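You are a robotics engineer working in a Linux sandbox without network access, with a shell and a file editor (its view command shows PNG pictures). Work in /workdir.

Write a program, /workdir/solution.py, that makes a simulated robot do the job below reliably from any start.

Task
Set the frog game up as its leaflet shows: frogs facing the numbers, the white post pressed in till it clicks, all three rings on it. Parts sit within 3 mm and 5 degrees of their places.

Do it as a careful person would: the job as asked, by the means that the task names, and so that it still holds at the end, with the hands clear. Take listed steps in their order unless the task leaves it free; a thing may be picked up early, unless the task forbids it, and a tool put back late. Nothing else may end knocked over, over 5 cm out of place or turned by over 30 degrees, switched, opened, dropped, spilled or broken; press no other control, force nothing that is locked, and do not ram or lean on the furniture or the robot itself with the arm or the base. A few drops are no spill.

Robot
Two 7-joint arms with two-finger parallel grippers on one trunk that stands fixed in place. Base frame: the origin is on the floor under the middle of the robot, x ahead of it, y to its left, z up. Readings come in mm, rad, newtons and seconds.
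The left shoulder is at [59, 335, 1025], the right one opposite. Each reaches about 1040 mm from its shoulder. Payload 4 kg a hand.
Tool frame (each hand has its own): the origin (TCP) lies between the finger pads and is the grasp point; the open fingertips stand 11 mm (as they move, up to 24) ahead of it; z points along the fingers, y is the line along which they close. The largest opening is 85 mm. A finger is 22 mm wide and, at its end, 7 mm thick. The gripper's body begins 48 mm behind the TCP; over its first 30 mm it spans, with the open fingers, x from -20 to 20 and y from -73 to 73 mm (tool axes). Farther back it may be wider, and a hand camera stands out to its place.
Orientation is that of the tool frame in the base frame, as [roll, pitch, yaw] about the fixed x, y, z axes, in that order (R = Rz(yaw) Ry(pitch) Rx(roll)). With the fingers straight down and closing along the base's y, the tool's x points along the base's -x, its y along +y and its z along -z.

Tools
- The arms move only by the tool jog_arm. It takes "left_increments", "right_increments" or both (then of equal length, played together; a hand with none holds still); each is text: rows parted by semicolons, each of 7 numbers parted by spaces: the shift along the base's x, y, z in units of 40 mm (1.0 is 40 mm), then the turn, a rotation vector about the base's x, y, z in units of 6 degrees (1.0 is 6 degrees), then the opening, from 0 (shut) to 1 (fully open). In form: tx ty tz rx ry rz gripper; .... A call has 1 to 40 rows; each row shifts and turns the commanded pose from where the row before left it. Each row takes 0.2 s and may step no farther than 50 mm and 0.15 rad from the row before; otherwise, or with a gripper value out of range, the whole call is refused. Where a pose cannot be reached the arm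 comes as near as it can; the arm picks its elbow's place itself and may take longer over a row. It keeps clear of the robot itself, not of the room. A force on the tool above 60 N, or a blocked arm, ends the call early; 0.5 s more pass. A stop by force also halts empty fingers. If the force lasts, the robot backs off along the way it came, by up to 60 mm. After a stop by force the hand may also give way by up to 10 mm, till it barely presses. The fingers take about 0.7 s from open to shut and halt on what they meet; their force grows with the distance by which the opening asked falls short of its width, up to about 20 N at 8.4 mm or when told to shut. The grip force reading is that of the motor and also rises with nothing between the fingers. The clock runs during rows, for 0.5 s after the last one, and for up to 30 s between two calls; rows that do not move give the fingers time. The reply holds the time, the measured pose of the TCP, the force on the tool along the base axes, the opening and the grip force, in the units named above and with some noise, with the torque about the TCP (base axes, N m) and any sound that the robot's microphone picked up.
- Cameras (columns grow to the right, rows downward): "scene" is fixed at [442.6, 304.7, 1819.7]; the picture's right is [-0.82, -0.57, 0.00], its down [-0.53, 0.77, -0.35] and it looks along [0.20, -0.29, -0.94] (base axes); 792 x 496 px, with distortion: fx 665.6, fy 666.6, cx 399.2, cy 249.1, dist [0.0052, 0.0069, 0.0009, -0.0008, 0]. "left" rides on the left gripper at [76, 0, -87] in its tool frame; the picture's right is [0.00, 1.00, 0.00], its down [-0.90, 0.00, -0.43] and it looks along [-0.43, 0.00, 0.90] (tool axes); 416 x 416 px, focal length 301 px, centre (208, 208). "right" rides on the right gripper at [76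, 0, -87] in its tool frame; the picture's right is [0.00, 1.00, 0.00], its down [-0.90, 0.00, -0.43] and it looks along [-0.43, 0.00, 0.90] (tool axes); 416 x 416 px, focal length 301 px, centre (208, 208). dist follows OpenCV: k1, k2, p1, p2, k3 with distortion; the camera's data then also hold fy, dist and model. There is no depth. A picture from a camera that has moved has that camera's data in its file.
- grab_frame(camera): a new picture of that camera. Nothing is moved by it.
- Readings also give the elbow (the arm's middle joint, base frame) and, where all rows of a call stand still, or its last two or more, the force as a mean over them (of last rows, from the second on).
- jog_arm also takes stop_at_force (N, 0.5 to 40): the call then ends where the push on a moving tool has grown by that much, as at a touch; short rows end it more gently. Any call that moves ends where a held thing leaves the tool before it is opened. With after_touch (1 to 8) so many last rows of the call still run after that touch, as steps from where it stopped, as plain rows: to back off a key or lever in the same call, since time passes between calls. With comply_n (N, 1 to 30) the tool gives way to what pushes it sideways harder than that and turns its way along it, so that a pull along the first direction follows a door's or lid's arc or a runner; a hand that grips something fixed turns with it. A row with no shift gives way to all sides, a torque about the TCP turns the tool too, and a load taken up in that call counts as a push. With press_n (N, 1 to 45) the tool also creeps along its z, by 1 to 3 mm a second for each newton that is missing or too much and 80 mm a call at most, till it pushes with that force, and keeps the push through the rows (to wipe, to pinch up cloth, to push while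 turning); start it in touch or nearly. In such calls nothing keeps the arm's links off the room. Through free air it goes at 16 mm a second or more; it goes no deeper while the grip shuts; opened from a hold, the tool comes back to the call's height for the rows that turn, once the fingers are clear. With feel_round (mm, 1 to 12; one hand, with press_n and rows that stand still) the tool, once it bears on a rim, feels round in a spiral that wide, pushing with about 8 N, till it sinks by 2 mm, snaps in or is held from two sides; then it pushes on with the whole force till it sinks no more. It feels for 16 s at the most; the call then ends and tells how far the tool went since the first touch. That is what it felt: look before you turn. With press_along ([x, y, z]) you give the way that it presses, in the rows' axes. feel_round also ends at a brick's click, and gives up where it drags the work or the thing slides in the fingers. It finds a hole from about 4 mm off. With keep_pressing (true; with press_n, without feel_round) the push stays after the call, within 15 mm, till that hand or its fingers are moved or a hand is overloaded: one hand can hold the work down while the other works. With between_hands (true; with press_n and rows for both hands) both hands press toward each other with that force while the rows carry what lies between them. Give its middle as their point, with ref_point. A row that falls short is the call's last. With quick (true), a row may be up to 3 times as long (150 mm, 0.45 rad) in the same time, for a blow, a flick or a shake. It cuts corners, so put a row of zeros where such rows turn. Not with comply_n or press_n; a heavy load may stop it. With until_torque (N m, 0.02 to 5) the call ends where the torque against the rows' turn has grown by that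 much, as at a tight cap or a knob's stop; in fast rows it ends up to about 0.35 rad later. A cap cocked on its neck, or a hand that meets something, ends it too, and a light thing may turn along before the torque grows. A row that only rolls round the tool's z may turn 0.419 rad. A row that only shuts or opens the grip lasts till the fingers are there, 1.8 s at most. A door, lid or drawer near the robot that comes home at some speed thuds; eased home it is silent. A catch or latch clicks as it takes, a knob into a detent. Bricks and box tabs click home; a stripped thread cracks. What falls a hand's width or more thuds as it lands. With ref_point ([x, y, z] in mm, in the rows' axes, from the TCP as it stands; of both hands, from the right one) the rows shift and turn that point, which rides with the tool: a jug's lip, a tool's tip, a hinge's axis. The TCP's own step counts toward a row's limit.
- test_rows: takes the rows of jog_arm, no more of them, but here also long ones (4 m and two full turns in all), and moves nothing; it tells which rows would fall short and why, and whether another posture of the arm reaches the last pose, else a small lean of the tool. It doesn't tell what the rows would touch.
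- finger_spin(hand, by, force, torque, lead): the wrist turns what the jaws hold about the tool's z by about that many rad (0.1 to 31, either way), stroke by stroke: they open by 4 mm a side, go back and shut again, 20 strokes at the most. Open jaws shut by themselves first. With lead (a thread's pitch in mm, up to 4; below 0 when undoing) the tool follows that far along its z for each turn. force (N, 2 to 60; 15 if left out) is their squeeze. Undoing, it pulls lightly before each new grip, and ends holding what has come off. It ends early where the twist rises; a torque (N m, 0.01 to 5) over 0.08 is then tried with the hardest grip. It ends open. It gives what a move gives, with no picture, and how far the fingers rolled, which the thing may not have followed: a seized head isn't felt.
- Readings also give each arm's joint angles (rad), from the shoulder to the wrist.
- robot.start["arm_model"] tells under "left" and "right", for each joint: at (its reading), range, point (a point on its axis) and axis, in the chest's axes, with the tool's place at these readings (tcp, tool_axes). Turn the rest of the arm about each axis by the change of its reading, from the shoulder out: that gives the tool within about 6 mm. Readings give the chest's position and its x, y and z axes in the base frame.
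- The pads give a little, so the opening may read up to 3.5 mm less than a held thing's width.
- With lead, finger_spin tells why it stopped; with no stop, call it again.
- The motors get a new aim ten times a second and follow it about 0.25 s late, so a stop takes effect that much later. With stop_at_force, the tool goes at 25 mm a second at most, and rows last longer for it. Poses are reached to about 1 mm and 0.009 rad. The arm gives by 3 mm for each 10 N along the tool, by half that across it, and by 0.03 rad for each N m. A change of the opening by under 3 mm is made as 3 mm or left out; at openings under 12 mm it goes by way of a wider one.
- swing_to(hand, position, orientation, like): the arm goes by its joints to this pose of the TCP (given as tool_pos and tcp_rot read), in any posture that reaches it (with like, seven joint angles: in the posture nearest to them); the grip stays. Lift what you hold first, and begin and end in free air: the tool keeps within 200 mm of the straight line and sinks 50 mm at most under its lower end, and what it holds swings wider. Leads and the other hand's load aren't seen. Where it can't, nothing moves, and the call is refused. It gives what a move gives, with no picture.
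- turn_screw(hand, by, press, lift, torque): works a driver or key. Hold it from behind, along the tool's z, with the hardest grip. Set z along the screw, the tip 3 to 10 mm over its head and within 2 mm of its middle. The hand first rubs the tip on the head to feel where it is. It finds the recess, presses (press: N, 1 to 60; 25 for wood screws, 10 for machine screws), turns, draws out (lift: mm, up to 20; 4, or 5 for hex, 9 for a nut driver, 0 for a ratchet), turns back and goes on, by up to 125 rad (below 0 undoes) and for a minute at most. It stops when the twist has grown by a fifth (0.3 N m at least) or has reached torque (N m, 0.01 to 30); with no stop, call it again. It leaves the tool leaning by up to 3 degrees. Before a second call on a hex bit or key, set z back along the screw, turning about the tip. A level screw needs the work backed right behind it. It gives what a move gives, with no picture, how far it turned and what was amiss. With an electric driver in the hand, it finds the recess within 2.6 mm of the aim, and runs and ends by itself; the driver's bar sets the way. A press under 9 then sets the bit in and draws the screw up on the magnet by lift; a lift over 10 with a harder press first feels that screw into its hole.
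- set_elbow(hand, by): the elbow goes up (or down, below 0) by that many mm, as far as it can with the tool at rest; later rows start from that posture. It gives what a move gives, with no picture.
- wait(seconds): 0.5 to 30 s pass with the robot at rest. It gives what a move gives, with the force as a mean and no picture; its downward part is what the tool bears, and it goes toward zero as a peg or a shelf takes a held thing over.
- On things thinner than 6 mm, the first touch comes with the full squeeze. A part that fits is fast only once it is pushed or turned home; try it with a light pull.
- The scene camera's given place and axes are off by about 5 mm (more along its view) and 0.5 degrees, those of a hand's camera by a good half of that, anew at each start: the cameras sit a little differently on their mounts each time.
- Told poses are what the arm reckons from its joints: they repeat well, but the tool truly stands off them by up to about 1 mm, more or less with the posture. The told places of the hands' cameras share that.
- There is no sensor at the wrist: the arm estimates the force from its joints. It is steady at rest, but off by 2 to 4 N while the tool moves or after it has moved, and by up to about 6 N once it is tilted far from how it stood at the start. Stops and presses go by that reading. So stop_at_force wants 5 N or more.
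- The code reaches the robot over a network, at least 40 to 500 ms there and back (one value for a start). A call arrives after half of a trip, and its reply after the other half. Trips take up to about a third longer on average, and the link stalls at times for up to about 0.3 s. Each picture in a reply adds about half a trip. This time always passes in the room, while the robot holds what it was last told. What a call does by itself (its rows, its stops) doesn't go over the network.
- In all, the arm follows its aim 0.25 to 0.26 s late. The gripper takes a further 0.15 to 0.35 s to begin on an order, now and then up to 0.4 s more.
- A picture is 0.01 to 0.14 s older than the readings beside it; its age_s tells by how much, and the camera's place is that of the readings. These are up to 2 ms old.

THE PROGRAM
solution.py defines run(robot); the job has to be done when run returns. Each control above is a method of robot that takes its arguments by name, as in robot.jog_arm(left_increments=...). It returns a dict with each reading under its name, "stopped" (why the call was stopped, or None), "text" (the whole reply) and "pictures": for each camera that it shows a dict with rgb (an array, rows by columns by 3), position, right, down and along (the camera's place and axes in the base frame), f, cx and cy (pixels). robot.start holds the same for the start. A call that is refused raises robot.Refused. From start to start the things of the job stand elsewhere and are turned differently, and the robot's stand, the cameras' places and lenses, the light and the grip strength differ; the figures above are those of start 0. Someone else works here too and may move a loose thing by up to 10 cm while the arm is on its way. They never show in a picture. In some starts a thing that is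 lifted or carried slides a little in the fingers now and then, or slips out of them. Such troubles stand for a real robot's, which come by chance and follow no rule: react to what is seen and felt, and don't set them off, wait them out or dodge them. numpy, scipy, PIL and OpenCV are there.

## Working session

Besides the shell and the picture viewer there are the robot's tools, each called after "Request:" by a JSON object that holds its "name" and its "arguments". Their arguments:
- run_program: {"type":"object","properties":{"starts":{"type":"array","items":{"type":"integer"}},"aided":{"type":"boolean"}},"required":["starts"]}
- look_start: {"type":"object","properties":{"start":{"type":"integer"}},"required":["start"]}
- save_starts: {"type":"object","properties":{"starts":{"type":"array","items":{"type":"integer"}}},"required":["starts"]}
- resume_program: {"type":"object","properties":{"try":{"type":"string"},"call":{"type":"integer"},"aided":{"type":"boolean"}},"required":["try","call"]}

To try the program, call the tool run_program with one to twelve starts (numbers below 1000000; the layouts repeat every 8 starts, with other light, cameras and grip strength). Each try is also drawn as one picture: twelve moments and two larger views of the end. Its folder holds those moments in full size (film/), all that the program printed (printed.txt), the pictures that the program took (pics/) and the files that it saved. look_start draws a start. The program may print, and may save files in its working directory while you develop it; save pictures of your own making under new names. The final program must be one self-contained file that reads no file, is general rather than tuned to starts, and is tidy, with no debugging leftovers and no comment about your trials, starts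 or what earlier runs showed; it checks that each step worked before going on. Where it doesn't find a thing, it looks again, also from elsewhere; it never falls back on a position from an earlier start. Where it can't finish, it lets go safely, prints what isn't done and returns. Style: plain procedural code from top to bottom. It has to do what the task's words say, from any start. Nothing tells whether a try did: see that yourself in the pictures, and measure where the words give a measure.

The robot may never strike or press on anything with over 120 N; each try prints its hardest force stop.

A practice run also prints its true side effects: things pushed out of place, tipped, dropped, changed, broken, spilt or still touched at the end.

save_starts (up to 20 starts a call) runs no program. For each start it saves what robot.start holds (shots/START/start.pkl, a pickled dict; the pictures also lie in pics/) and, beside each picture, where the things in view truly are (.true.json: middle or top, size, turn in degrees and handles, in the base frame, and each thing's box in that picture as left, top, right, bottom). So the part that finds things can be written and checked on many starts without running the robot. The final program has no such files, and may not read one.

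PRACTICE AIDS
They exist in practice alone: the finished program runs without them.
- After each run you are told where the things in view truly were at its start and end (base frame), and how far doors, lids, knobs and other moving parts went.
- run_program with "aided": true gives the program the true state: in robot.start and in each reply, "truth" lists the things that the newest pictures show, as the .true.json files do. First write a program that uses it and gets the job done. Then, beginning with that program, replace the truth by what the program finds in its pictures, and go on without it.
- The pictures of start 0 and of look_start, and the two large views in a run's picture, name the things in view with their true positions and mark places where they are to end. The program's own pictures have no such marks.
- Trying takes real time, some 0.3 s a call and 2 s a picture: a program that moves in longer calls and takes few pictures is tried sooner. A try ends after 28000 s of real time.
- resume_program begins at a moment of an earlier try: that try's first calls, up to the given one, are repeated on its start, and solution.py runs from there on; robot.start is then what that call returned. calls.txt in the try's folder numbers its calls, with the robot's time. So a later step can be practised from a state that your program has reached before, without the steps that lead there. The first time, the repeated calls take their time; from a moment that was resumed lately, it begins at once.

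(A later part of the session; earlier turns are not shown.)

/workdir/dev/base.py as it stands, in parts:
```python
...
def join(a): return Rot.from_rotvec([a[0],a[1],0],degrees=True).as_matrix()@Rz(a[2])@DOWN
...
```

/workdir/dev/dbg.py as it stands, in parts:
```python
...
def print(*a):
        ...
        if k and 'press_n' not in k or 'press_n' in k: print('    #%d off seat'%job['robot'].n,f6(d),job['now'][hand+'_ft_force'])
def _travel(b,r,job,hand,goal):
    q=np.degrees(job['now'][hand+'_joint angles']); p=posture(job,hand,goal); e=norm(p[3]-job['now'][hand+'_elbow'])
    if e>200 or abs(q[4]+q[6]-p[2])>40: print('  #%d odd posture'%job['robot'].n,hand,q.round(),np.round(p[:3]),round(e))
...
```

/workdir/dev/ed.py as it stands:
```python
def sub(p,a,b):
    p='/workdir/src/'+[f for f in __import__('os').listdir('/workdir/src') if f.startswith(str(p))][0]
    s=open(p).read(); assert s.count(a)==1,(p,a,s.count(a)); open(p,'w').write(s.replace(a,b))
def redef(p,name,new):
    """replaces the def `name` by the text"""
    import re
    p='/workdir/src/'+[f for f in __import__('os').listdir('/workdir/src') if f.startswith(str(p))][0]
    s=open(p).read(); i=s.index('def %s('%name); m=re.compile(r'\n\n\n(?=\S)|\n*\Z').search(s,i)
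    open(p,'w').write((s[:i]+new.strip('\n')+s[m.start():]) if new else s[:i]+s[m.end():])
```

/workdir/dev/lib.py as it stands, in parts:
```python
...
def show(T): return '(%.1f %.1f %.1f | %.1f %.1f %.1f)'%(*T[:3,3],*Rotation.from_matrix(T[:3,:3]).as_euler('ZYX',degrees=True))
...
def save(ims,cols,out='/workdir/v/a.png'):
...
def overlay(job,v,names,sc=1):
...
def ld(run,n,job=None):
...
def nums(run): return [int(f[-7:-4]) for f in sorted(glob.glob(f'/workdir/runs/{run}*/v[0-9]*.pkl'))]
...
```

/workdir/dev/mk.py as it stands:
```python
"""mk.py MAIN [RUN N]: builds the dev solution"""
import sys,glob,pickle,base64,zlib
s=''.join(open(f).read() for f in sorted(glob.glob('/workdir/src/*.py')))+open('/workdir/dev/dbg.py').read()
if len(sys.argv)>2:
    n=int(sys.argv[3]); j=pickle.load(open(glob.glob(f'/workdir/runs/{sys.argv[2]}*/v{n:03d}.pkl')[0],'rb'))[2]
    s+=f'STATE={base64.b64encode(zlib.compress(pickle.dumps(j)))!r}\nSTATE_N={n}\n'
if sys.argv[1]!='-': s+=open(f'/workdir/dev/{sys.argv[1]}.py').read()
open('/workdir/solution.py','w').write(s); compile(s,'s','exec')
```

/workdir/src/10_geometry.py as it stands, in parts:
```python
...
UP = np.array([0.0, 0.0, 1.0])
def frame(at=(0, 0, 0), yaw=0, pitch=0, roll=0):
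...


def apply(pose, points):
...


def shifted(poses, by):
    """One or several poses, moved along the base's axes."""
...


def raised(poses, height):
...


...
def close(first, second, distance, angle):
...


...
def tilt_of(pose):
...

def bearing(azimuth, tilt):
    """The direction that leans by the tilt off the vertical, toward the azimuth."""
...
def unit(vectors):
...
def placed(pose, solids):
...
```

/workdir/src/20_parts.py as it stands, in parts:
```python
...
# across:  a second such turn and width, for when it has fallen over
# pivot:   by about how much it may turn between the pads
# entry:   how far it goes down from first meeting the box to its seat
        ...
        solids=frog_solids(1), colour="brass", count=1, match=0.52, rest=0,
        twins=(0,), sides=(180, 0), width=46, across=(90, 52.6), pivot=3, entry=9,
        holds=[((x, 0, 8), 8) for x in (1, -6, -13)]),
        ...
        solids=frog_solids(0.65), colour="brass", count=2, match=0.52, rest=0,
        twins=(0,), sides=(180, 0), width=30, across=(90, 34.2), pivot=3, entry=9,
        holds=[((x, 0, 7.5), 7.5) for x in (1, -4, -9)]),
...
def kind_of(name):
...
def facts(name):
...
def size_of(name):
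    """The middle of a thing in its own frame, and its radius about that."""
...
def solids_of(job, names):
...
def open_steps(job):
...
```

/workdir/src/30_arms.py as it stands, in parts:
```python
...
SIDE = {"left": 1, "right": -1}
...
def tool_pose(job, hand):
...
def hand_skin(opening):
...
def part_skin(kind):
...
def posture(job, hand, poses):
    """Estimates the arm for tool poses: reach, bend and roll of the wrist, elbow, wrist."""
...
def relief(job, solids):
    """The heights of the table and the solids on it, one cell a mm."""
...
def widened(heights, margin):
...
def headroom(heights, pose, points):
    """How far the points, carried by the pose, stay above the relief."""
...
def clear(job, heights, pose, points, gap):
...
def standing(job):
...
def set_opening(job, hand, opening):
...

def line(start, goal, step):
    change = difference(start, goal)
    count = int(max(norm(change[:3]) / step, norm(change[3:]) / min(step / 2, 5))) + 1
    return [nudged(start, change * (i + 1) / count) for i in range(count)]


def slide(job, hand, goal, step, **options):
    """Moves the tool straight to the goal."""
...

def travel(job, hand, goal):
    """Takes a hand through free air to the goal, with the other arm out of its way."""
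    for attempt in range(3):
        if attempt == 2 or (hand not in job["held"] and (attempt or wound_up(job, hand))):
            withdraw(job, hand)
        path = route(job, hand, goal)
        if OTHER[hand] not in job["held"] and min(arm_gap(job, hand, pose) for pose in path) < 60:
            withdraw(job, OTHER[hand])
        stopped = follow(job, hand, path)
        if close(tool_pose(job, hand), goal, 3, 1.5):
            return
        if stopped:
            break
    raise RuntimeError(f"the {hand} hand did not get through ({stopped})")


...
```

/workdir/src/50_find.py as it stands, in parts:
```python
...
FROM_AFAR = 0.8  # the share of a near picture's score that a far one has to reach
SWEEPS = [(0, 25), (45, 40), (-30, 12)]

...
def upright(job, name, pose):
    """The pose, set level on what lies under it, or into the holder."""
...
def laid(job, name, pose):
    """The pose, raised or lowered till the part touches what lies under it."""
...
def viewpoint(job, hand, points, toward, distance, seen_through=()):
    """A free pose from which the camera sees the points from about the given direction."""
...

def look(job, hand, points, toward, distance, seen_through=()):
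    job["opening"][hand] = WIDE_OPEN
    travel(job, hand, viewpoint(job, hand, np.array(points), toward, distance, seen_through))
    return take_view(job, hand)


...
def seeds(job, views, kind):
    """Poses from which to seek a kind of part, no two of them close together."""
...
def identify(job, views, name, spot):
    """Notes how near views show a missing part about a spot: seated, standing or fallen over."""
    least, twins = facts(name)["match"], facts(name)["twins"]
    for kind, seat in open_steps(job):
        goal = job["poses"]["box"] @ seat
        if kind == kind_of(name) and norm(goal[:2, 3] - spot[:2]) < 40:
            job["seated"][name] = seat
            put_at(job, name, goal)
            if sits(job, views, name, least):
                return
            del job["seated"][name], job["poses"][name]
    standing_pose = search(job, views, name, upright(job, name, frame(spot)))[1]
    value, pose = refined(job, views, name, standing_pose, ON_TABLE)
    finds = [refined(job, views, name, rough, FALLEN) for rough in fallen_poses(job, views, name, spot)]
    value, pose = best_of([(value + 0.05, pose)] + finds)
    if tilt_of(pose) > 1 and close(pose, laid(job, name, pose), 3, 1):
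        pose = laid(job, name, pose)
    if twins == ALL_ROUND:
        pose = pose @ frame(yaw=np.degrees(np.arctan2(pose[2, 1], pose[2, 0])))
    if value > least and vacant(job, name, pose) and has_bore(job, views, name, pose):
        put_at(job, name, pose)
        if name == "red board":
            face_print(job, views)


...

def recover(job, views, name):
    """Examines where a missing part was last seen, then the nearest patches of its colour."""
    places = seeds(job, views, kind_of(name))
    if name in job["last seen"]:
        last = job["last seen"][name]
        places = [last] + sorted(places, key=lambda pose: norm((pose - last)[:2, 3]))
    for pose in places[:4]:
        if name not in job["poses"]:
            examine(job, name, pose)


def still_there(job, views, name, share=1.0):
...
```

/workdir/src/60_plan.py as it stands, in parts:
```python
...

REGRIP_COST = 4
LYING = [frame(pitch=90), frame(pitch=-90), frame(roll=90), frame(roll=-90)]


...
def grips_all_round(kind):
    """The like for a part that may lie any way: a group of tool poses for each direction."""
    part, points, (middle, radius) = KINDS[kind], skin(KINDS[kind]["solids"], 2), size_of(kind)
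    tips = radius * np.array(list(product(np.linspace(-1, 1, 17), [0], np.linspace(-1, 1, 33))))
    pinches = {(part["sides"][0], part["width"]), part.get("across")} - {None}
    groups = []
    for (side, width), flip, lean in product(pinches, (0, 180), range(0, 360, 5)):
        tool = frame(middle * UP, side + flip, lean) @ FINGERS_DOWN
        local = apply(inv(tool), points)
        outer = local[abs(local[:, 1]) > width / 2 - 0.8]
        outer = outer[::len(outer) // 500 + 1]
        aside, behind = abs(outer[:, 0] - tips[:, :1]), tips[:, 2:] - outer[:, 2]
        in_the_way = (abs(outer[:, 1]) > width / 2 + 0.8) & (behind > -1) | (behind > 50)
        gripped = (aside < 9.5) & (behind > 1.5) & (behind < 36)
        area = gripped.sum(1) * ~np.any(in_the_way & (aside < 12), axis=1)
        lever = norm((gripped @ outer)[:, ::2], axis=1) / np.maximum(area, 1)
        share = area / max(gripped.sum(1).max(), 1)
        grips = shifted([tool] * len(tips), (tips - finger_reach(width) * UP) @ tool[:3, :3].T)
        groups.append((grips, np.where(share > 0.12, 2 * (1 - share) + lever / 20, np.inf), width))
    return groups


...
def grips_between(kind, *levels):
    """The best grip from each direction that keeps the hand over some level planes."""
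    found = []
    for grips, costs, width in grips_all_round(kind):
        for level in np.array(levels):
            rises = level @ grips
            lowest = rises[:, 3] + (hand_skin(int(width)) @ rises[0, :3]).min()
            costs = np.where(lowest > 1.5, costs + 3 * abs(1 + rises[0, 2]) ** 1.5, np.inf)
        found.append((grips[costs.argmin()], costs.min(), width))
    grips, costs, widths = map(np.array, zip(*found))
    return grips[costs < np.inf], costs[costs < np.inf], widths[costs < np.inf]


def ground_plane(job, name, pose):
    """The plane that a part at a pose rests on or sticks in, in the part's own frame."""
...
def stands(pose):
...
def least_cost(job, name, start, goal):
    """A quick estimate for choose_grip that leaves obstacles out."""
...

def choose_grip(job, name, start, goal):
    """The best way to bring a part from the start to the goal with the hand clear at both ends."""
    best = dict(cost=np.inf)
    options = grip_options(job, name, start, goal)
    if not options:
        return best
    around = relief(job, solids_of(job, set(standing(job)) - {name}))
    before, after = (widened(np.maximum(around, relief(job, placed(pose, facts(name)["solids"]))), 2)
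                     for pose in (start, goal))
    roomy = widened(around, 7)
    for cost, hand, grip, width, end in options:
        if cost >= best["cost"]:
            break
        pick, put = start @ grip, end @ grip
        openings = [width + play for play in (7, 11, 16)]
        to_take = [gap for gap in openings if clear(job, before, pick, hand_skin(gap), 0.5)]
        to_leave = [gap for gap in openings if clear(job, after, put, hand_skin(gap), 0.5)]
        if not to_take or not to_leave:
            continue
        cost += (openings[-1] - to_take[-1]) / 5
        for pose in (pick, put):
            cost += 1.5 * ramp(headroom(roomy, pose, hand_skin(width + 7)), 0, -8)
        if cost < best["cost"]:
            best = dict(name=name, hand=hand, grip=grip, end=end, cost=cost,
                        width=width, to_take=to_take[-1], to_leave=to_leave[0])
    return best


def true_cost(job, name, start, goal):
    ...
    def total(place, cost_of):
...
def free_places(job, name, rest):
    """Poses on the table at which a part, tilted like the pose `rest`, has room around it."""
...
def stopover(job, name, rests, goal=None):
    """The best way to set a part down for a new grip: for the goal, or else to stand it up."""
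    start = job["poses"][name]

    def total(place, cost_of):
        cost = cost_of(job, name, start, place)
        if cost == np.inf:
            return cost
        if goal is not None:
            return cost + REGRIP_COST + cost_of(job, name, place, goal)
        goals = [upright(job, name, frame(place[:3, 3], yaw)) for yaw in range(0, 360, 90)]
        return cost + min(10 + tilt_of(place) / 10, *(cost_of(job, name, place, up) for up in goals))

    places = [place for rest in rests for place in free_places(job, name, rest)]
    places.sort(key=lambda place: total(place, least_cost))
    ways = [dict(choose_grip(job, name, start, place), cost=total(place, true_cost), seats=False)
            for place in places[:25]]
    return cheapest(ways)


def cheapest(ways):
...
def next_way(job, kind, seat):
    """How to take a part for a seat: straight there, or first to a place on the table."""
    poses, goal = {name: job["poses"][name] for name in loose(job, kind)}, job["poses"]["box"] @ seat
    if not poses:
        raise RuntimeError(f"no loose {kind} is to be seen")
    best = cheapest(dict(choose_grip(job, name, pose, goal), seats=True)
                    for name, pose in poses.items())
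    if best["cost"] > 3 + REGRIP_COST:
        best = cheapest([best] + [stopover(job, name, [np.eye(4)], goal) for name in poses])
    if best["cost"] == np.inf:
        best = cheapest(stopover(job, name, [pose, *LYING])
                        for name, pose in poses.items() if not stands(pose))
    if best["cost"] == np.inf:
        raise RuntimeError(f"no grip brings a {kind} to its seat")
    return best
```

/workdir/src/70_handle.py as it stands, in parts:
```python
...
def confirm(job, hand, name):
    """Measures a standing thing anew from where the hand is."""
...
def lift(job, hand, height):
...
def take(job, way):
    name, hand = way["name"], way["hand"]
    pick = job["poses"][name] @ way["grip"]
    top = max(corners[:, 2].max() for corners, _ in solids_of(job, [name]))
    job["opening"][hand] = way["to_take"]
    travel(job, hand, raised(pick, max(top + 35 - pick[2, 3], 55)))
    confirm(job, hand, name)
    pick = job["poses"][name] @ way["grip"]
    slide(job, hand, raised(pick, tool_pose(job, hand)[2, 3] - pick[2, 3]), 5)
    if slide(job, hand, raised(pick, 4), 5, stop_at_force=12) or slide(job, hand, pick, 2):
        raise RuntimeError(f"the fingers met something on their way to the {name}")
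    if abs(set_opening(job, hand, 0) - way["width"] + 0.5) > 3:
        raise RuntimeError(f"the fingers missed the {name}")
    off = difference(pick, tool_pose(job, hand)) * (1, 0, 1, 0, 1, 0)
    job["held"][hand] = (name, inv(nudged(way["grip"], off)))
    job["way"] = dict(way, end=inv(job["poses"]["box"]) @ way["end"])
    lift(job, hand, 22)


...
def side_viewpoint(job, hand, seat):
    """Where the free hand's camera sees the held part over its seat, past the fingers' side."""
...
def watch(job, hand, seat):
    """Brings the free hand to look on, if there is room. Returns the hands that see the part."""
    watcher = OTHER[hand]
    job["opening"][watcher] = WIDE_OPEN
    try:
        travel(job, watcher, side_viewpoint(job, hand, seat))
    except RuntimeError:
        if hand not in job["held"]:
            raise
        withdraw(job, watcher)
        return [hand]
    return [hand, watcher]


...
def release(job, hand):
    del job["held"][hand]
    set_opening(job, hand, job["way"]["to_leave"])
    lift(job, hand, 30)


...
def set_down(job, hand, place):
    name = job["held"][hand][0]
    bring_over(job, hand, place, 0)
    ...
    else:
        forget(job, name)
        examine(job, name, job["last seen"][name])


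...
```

View /workdir/v/a.png

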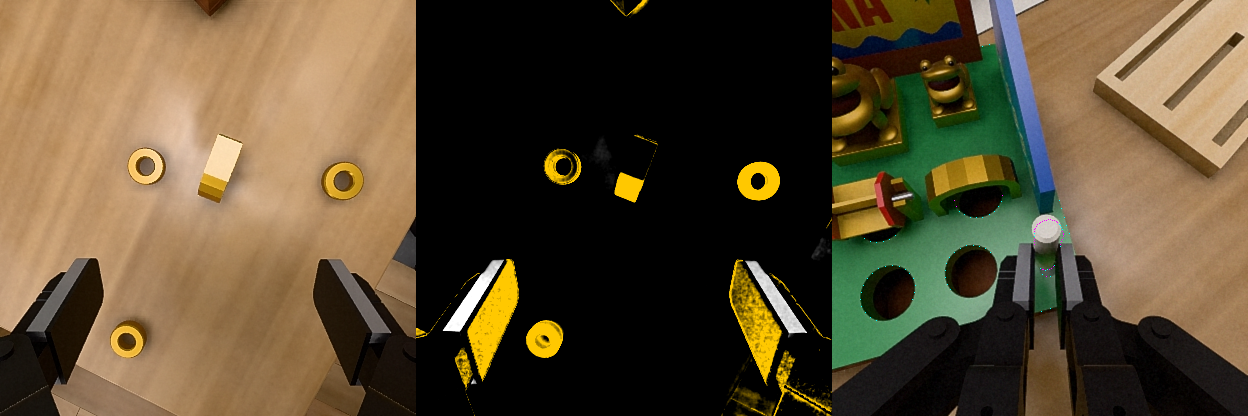

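```bash
cd /workdir && cat > /tmp/e.py <<'E'
exec(open('/workdir/dev/ed.py').read())
# examine
redef(50,'examine','''
def examine(job, name, around, reach):
    """Looks from close by and from three sides for a missing part within reach of a pose."""
    middle, radius = size_of(name)
    spot, distance = apply(laid(job, name, around), middle), 140 + 2.2 * radius
    hand = "left" if spot[1] > 0 else "right"
    views = [look(job, hand, [spot], bearing(180, 10), distance)]
    near = [apply(pose, middle) for pose in seeds(job, views, kind_of(name))]
    near = [(norm((point - spot)[:2]), point) for point in near]
    _, spot = min(near + [(reach, spot)], key=lambda option: option[0])
    views += [look(job, hand, [spot], bearing(azimuth, 42), distance) for azimuth in (120, 240)]
    identify(job, views, name, spot)
''')
redef(50,'recover','''
def recover(job, views, name):
    """Examines where a missing part was last seen, then the nearest patches of its colour."""
    places = [(pose, 40) for pose in seeds(job, views, kind_of(name))]
    if name in job["last seen"]:
        last = job["last seen"][name]
        places = [(last, 150)] + sorted(places, key=lambda place: norm((place[0] - last)[:2, 3]))
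    for pose, reach in places[:4]:
        if name not in job["poses"]:
            examine(job, name, pose, reach)
''')
sub(70,'examine(job, name, job["last seen"][name])','examine(job, name, job["last seen"][name], 40)')
sub(50,'close(pose, laid(job, name, pose), 3, 1)','close(pose, laid(job, name, pose), 6, 1)')
# looser travel for looks
sub(30,'def travel(job, hand, goal):','def travel(job, hand, goal, leeway=(3, 1.5)):')
sub(30,'close(tool_pose(job, hand), goal, 3, 1.5)','close(tool_pose(job, hand), goal, *leeway)')
sub(50,'''    travel(job, hand, viewpoint(job, hand, np.array(points), toward, distance, seen_through))
''','''    travel(job, hand, viewpoint(job, hand, np.array(points), toward, distance), ROUGHLY)
''')
sub(50,'def look(job, hand, points, toward, distance, seen_through=()):','def look(job, hand, points, toward, distance):')
sub(50,'SWEEPS =','ROUGHLY = (30, 8)  # how near a hand has to come to the place that it is to look from\nSWEEPS =')
sub(70,'travel(job, watcher, side_viewpoint(job, hand, seat))','travel(job, watcher, side_viewpoint(job, hand, seat), ROUGHLY)')
# slanted approach
sub(30,'def line(start','''def backed(pose, distance):
    """A tool pose, drawn back along the pads' faces as steeply upward as they allow."""
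    return shifted(pose, distance * unit(UP - pose[2, 1] * pose[:3, 1]))


def line(start''')
sub(60,'''        in_the_way = (abs(outer[:, 1]) > width / 2 + 0.8) & (behind > -1) | (behind > 50)
        gripped = (aside < 9.5) & (behind > 1.5) & (behind < 36)
        area = gripped.sum(1) * ~np.any(in_the_way & (aside < 12), axis=1)
''','''        in_the_way = (abs(outer[:, 1]) > width / 2 + 0.8) & (behind > -1) & (aside < 12)
        at_palm = (abs(rough[:, 0] - tips[:, :1]) < 24) & (tips[:, 2:] - rough[:, 2] > 55)
        gripped = (aside < 9.5) & (behind > 1.5) & (behind < 36)
        area = gripped.sum(1) * ~in_the_way.any(1) * ~at_palm.any(1)
''')
sub(60,'''        local = apply(inv(tool), points)
''','''        local, rough = apply(inv(tool), points), apply(inv(tool), part_skin(kind))
''')
sub(60,'''    before, after = (widened(np.maximum(around, relief(job, placed(pose, facts(name)["solids"]))), 2)
                     for pose in (start, goal))
''','''    own = [placed(pose, facts(name)["solids"]) * stands(pose) for pose in (start, goal)]
    before, after = (widened(np.maximum(around, relief(job, solids)), 2) for solids in own)
''')
sub(60,'''        to_take = [gap for gap in openings if clear(job, before, pick, hand_skin(gap), 0.5)]
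        to_leave = [gap for gap in openings if clear(job, after, put, hand_skin(gap), 0.5)]
''','''        to_take = [gap for gap in openings if way_free(job, before, pick, gap)]
        to_leave = [gap for gap in openings if way_free(job, after, put, gap)]
''')
sub(60,'def choose_grip(','''def way_free(job, heights, pose, opening):
    return all(clear(job, heights, backed(pose, distance), hand_skin(opening), 0.5)
               for distance in ((0,) if abs(pose[2, 1]) < 0.1 else (0, 15, 30, 55)))


def choose_grip(''')
sub(60,'''    places = [place for rest in rests for place in free_places(job, name, rest)]
    places.sort(key=lambda place: total(place, least_cost))
    ways = [dict(choose_grip(job, name, start, place), cost=total(place, true_cost), seats=False)
            for place in places[:25]]
    return cheapest(ways)
''','''    places = [place for rest in rests for place in sorted(
        free_places(job, name, rest), key=lambda place: total(place, least_cost))[:20]]
    return cheapest(dict(choose_grip(job, name, start, place), cost=total(place, true_cost),
                         seats=False) for place in places)
''')
sub(70,'''    travel(job, hand, raised(pick, max(top + 35 - pick[2, 3], 55)))
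    confirm(job, hand, name)
    pick = job["poses"][name] @ way["grip"]
    slide(job, hand, raised(pick, tool_pose(job, hand)[2, 3] - pick[2, 3]), 5)
    if slide(job, hand, raised(pick, 4), 5, stop_at_force=12) or slide(job, hand, pick, 2):
''','''    distance = max(top + 35 - pick[2, 3], 55)
    travel(job, hand, backed(pick, distance))
    confirm(job, hand, name)
    pick = job["poses"][name] @ way["grip"]
    slide(job, hand, backed(pick, distance), 5)
    if slide(job, hand, backed(pick, 4), 5, stop_at_force=12) or slide(job, hand, pick, 2):
''')
sub(70,'''    set_opening(job, hand, job["way"]["to_leave"])
    lift(job, hand, 30)
''','''    set_opening(job, hand, job["way"]["to_leave"])
    slide(job, hand, backed(tool_pose(job, hand), 30), 5)
''')
E
python /tmp/e.py; sed -i 's/def _travel(b,r,job,hand,goal):/def _travel(b,r,job,hand,goal,*a):/' dev/dbg.py
cat > dev/p7.py <<'E'
exec(open('dev/lib.py').read())
def chain(j,n,kind):
    seat=[s for k,s in open_steps(j) if k==kind][0]; out=[]; t=time.time()
    for step in range(5):
        try: w=next_way(j,kind,seat)
        except RuntimeError as e: out.append(str(e)); break
        out.append('%s w%d c%.1f lean %.0f>%.0f tilt %.0f'%(w['hand'][0],w['width'],w['cost'],180-tilt_of(j['poses'][n]@w['grip']),180-tilt_of(w['end']@w['grip']),tilt_of(w['end'])))
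        if w['seats']: break
        j['poses'][n]=w['end']
    print(kind,'%.0fs'%(time.time()-t),' | '.join(out)); sys.stdout.flush()
if __name__=='__main__':
  for run,name in [('020_start19','big frog'),('020_start25','small frog 1')]:
    n=[n for n in nums(run) if n>190][0]; job,v=ld(run,n); P=job['poses'][name]
    for yaw in (0,90,180,270):
        j=dict(job,poses=dict(job['poses'])); j['poses'][name]=frame(P[:3,3],yaw)@shifted(P,-P[:3,3]); chain(j,name,kind_of(name))
E
timeout 550 python dev/p7.py
```

```text
Traceback (most recent call last):
  File "/workdir/dev/p7.py", line 15, in <module>
    j=dict(job,poses=dict(job['poses'])); j['poses'][name]=frame(P[:3,3],yaw)@shifted(P,-P[:3,3]); chain(j,name,kind_of(name))
                                                                                                   ~~~~~^^^^^^^^^^^^^^^^^^^^^^
  File "/workdir/dev/p7.py", line 5, in chain
    try: w=next_way(j,kind,seat)
           ~~~~~~~~^^^^^^^^^^^^^
  File "<string>", line 1515, in next_way
  File "<string>", line 1502, in cheapest
  File "<string>", line 1515, in <genexpr>
  File "<string>", line 1497, in stopover
  File "<string>", line 1502, in cheapest
  File "<string>", line 1497, in <genexpr>
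  File "<string>", line 1402, in choose_grip
TypeError: can't multiply sequence by non-int of type 'numpy.bool'
```

```bash
cd /workdir && cat > /tmp/e.py <<'E'
exec(open('/workdir/dev/ed.py').read())
sub(60,'own = [placed(pose, facts(name)["solids"]) * stands(pose) for pose in (start, goal)]','own = [placed(pose, facts(name)["solids"]) if stands(pose) else [] for pose in (start, goal)]')
E
python /tmp/e.py; timeout 570 python dev/p7.py
```

```text
big frog 25s l w46 c8.1 lean 33>10 tilt 90 | l w46 c7.0 lean 60>30 tilt 0
big frog 19s l w46 c6.6 lean 17>30 tilt 90 | l w46 c11.6 lean 40>50 tilt 0 | l w46 c2.6 lean 30>30 tilt 0
big frog 31s l w46 c6.8 lean 24>20 tilt 90 | l w46 c11.1 lean 25>65 tilt 0 | l w46 c2.7 lean 30>30 tilt 0
big frog 40s l w46 c6.8 lean 13>40 tilt 90 | l w46 c11.1 lean 40>50 tilt 0 | l w46 c2.9 lean 30>30 tilt 0
small frog 23s no grip brings a small frog to its seat
small frog 19s l w30 c6.0 lean 21>25 tilt 90 | l w30 c4.6 lean 50>40 tilt 0
small frog 21s l w30 c5.8 lean 21>25 tilt 90 | r w30 c6.1 lean 30>60 tilt 0
small frog 31s l w30 c10.2 lean 36>75 tilt 90 | l w30 c4.4 lean 45>45 tilt 0
```

```bash
cd /workdir && cat > /tmp/e.py <<'E'
exec(open('/workdir/dev/ed.py').read())
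sub(60,'LYING = [frame(pitch=90), frame(pitch=-90), frame(roll=90), frame(roll=-90)]','ON_ITS_SIDE = [frame(roll=90), frame(roll=-90)]')
sub(60,'*LYING]','*ON_ITS_SIDE]')
E
python /tmp/e.py; (timeout 570 python dev/p7.py > /tmp/p7.txt &) ; cat > dev/p8.py <<'E'
exec(open('dev/lib.py').read())
run='020_start25'; n=[n for n in nums(run) if n>190][0]; job,v=ld(run,n); name='small frog 1'; P=job['poses'][name]
for k,p in job['poses'].items():
    if norm(p[:2,3]-P[:2,3])<200: print(k,show(p))
G,C,W=grips_between(name[:-2],ground_plane(job,name,P))
around=widened(relief(job,solids_of(job,set(standing(job))-{name})),2); bare=relief(job,[])
for g,c,w in list(zip(G,C,W))[::3]: print(w,'%.1f'%c,'lean %.0f'%(180-tilt_of(P@g)),np.round((P@g)[:3,2],2),'%.1f %.1f'%(headroom(around,P@g,hand_skin(int(w)+7)),headroom(bare,P@g,hand_skin(int(w)+7))),way_free(job,around,P@g,int(w)+7))
ims=[]
for m in nums(run):
    if 88<m<=96:
        j,v=ld(run,m); j['poses'][name]=P; ims.append(overlay(j,v,[name],1))
save(ims,3)
E
python dev/p8.py; sleep 200; cat /tmp/p7.txt
```

```text
box (687.7 -2.2 804.1 | 11.1 0.1 0.1)
big frog (784.2 204.3 740.1 | -0.7 0.0 0.0)
ring 2 (638.4 273.7 739.9 | -1.2 -0.0 0.0)
ring 3 (710.2 296.0 739.9 | -4.7 -0.0 0.0)
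small frog 1 (695.0 175.7 767.2 | -112.9 46.9 160.3)
spinner (618.4 344.7 754.9 | 121.1 0.0 0.0)
ring 1 (576.5 195.7 739.0 | -54.0 -0.0 -0.0)
34.2 3.7 lean 64 [ 0.89  0.13 -0.44] -0.4 -0.4 False
34.2 3.2 lean 56 [ 0.76  0.32 -0.56] -36.5 -0.1 False
34.2 2.6 lean 50 [ 0.59  0.5  -0.64] -40.4 -0.5 False
34.2 2.4 lean 47 [ 0.37  0.63 -0.68] -44.1 0.6 False
34.2 2.5 lean 48 [ 0.13  0.73 -0.67] -48.3 -0.3 False
34.2 2.9 lean 52 [-0.13  0.77 -0.62] -52.6 -0.5 False
34.2 3.3 lean 58 [-0.37  0.77 -0.53] -61.1 -0.5 False
34.2 4.3 lean 67 [-0.59  0.71 -0.4 ] -62.5 1.2 False
34.2 3.5 lean 61 [-0.45  0.75 -0.49] -58.5 -0.1 False
34.2 3.2 lean 54 [-0.21  0.78 -0.59] -53.9 0.1 False
34.2 2.6 lean 49 [ 0.04  0.75 -0.66] -49.6 -0.4 False
34.2 2.2 lean 47 [ 0.29  0.67 -0.68] -46.7 -0.4 False
34.2 2.5 lean 49 [ 0.52  0.55 -0.66] -39.0 -0.5 False
34.2 3.1 lean 54 [ 0.71  0.38 -0.59] -36.5 0.2 False
34.2 3.5 lean 61 [ 0.85  0.2  -0.48] -0.2 -0.2 False
30.0 2.8 lean 57 [-0.25 -0.81 -0.54] -12.3 1.7 False
30.0 1.6 lean 43 [-0.27 -0.63 -0.73] -19.2 1.2 False
30.0 1.3 lean 29 [-0.27 -0.41 -0.87] -11.3 2.4 False
30.0 1.0 lean 17 [-0.25 -0.16 -0.95] -2.9 1.7 False
30.0 0.9 lean 14 [-0.22  0.1  -0.97] 1.9 1.9 True
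30.0 1.2 lean 23 [-0.17  0.35 -0.92] 2.6 2.6 True
30.0 1.4 lean 36 [-0.11  0.58 -0.81] -15.8 2.9 False
30.0 1.9 lean 50 [-0.04  0.76 -0.64] -30.4 2.0 False
30.0 2.3 lean 64 [ 0.03  0.9  -0.43] -53.8 1.7 False
30.0 4.9 lean 79 [ 0.1   0.98 -0.19] -61.9 2.2 False
30.0 1.9 lean 50 [-0.04  0.76 -0.64] -52.5 2.0 False
30.0 1.4 lean 36 [-0.11  0.58 -0.81] -17.4 2.9 False
30.0 1.2 lean 23 [-0.17  0.35 -0.92] 2.6 2.6 True
30.0 0.9 lean 14 [-0.22  0.1  -0.97] 1.9 1.9 True
30.0 1.0 lean 17 [-0.25 -0.16 -0.95] -5.7 1.7 False
30.0 1.3 lean 29 [-0.27 -0.41 -0.87] -14.2 2.4 False
30.0 1.6 lean 43 [-0.27 -0.63 -0.73] -21.2 1.2 False
30.0 2.0 lean 57 [-0.25 -0.81 -0.54] -19.5 1.4 False
30.0 3.1 lean 72 [-0.21 -0.93 -0.31] -21.2 1.5 False
big frog 21s l w52 c11.1 lean 51>50 tilt 90 | l w52 c11.9 lean 50>40 tilt 0 | l w46 c2.7 lean 30>30 tilt 0
big frog 32s l w46 c24.1 lean 14>14 tilt 129 | l w46 c24.1 lean 14>14 tilt 129 | l w46 c24.1 lean 14>14 tilt 129 | l w46 c24.1 lean 14>14 tilt 129 | l w46 c24.1 lean 14>14 tilt 129
big frog 18s l w52 c11.3 lean 48>75 tilt 90 | l w52 c11.8 lean 30>60 tilt 0 | l w46 c2.9 lean 30>30 tilt 0
big frog 24s l w52 c10.9 lean 64>20 tilt 90 | l w52 c11.7 lean 40>50 tilt 0 | l w46 c2.8 lean 30>30 tilt 0
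small frog 20s no grip brings a small frog to its seat
small frog 46s l w30 c23.9 lean 13>13 tilt 130 | l w30 c23.9 lean 13>13 tilt 130 | l w30 c23.9 lean 13>13 tilt 130 | l w30 c23.9 lean 13>13 tilt 130 | l w30 c23.9 lean 13>13 tilt 130
small frog 34s l w30 c24.2 lean 13>13 tilt 130 | r w30 c24.2 lean 19>19 tilt 130 | r w30 c24.0 lean 13>13 tilt 130 | l w34 c11.9 lean 47>70 tilt 90 | l w34 c4.7 lean 30>60 tilt 0
```

View /workdir/v/a.png

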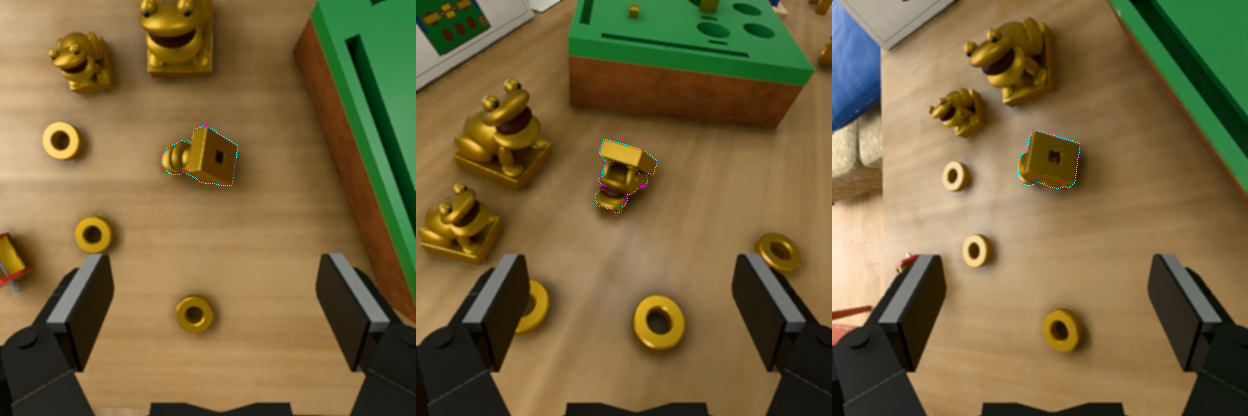

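```bash
cd /workdir && cat > /tmp/e.py <<'E'
exec(open('/workdir/dev/ed.py').read())
sub(20,'sides=(180, 0), width=46, across=(90, 52.6), pivot=3, entry=9,','sides=(180, 0), width=46, across=(90, 52.6), rights=30, pivot=3, entry=9,')
sub(20,'sides=(180, 0), width=30, across=(90, 34.2), pivot=3, entry=9,','sides=(180, 0), width=30, across=(90, 34.2), rights=30, pivot=3, entry=9,')
sub(20,'# pivot: ','# rights:  a tilt from which it settles on its base by itself\n# pivot: ')
sub(60,'''        for level in np.array(levels):
            rises = level @ grips
            lowest = rises[:, 3] + (hand_skin(int(width)) @ rises[0, :3]).min()
''','''        points = np.vstack([hand_skin(int(width)), hand_skin(int(width) + PLAYS[1])])
        for level in np.array(levels):
            rises = level @ grips
            lowest = rises[:, 3] + (points @ rises[0, :3]).min()
''')
sub(60,'for play in (7, 11, 16)]','for play in PLAYS]')
sub(60,'hand_skin(width + 7)','hand_skin(openings[0])')
sub(60,'REGRIP_COST = 4\n','REGRIP_COST = 4\nPLAYS = (7, 11, 16)  # how much wider than a part the fingers may open\n')
redef(60,'stopover','''
def righting_rests(name):
    """The tilts at which a part that is let go comes to stand."""
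    tilt = facts(name).get("rights")
    leaning = product((tilt, -tilt), ("pitch", "roll")) if tilt else []
    return [np.eye(4)] + [frame(**{axis: angle}) for angle, axis in leaning]


def stopover(job, name, rests, goal=None):
    """The best way to set a part down for a new grip: for the goal, or else to stand it up."""
    start = job["poses"][name]

    def total(place, cost_of):
        cost = cost_of(job, name, start, place)
        if cost == np.inf:
            return cost
        if goal is not None:
            return cost + REGRIP_COST + cost_of(job, name, upright(job, name, place), goal)
        ends = [laid(job, name, frame(place[:3, 3], yaw) @ rest)
                for yaw in range(0, 360, 90) for rest in righting_rests(name)]
        return cost + min(10 + tilt_of(place) / 10, *(cost_of(job, name, place, end) for end in ends))

    places = [place for rest in rests for place in sorted(
        free_places(job, name, rest), key=lambda place: total(place, least_cost))[:20]]
    return cheapest(dict(choose_grip(job, name, start, place), cost=total(place, true_cost),
                         seats=False) for place in places)
''')
sub(60,'''        best = cheapest([best] + [stopover(job, name, [np.eye(4)], goal) for name in poses])
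''','''        best = cheapest([best] + [
            stopover(job, name, [np.eye(4)] if stands(pose) else righting_rests(name), goal)
            for name, pose in poses.items()])
''')
E
python /tmp/e.py; sed -i "s/j\['poses'\]\[n\]=w\['end'\]/j['poses'][n]=w['end'] if tilt_of(w['end'])>40 else upright(j,n,w['end'])/" dev/p7.py; timeout 570 python dev/p7.py
```

```text
big frog 10s l w46 c12.8 lean 42>60 tilt 30 | l w46 c2.9 lean 30>30 tilt 0
big frog 5s r w46 c14.9 lean 66>35 tilt 30 | l w46 c3.1 lean 30>30 tilt 0
big frog 6s l w46 c12.6 lean 29>75 tilt 30 | l w46 c2.7 lean 30>30 tilt 0
big frog 33s l w46 c5.7 lean 14>14 tilt 129 | l w46 c10.6 lean 38>65 tilt 30 | l w46 c2.7 lean 30>30 tilt 0
small frog 23s no grip brings a small frog to its seat
small frog 4s r w30 c10.3 lean 62>40 tilt 30 | l w30 c0.9 lean 15>15 tilt 0
small frog 36s l w30 c6.0 lean 17>17 tilt 130 | l w30 c8.6 lean 38>65 tilt 30 | l w30 c0.6 lean 25>25 tilt 0
small frog 29s l w34 c8.0 lean 59>30 tilt 90 | l w34 c5.2 lean 30>60 tilt 0
```

```bash
cd /workdir && sed -i 's/rights=30/rights=35/' src/20_parts.py && cat > dev/p8.py <<'E'
exec(open('dev/lib.py').read())
run='020_start25'; n=[n for n in nums(run) if n>190][0]; job,v=ld(run,n); name='small frog 1'; P=job['poses'][name]
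places=free_places(job,name,P); print(len(places))
places.sort(key=lambda p:least_cost(job,name,P,p)); around=widened(relief(job,solids_of(job,set(standing(job))-{name})),2)
G,C,W=grips_between(name[:-2],ground_plane(job,name,P))
for g,c,w in zip(G,C,W):
    if way_free(job,around,P@g,int(w)+7): print(w,'%.1f'%c,'lean %.0f'%(180-tilt_of(P@g)),[np.round(posture(job,h,raised(P@g,20))[:3]) for h in SIDE])
print([round(true_cost(job,name,P,p),1) for p in places[::40]])
E
python dev/p8.py
```

```text
215
30.0 1.1 lean 13 [array([730., 101., -93.]), array([878., 103.,  40.])]
30.0 0.9 lean 14 [array([732., 103., -90.]), array([858.,  99.,  37.])]
30.0 1.0 lean 16 [array([735., 106., -85.]), array([841.,  96.,  35.])]
30.0 1.1 lean 19 [array([737., 106., -81.]), array([824.,  92.,  32.])]
30.0 1.2 lean 23 [array([740., 107., -78.]), array([804.,  89.,  30.])]
30.0 1.3 lean 27 [array([743., 108., -74.]), array([788.,  86.,  28.])]
30.0 1.3 lean 27 [array([743., 108., 106.]), array([ 788.,   86., -152.])]
30.0 1.2 lean 23 [array([740., 107., 102.]), array([ 804.,   89., -150.])]
30.0 1.1 lean 19 [array([737., 106.,  99.]), array([ 824.,   92., -148.])]
30.0 1.0 lean 16 [array([735., 106.,  95.]), array([ 841.,   96., -145.])]
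30.0 0.9 lean 14 [array([732., 103.,  90.]), array([ 858.,   99., -143.])]
30.0 1.1 lean 13 [array([730., 101.,  87.]), array([ 878.,  103., -140.])]
[inf, inf, inf, inf, inf, inf]
```

```bash
cd /workdir && python dev/mk.py -
```

```text
(no output)
```

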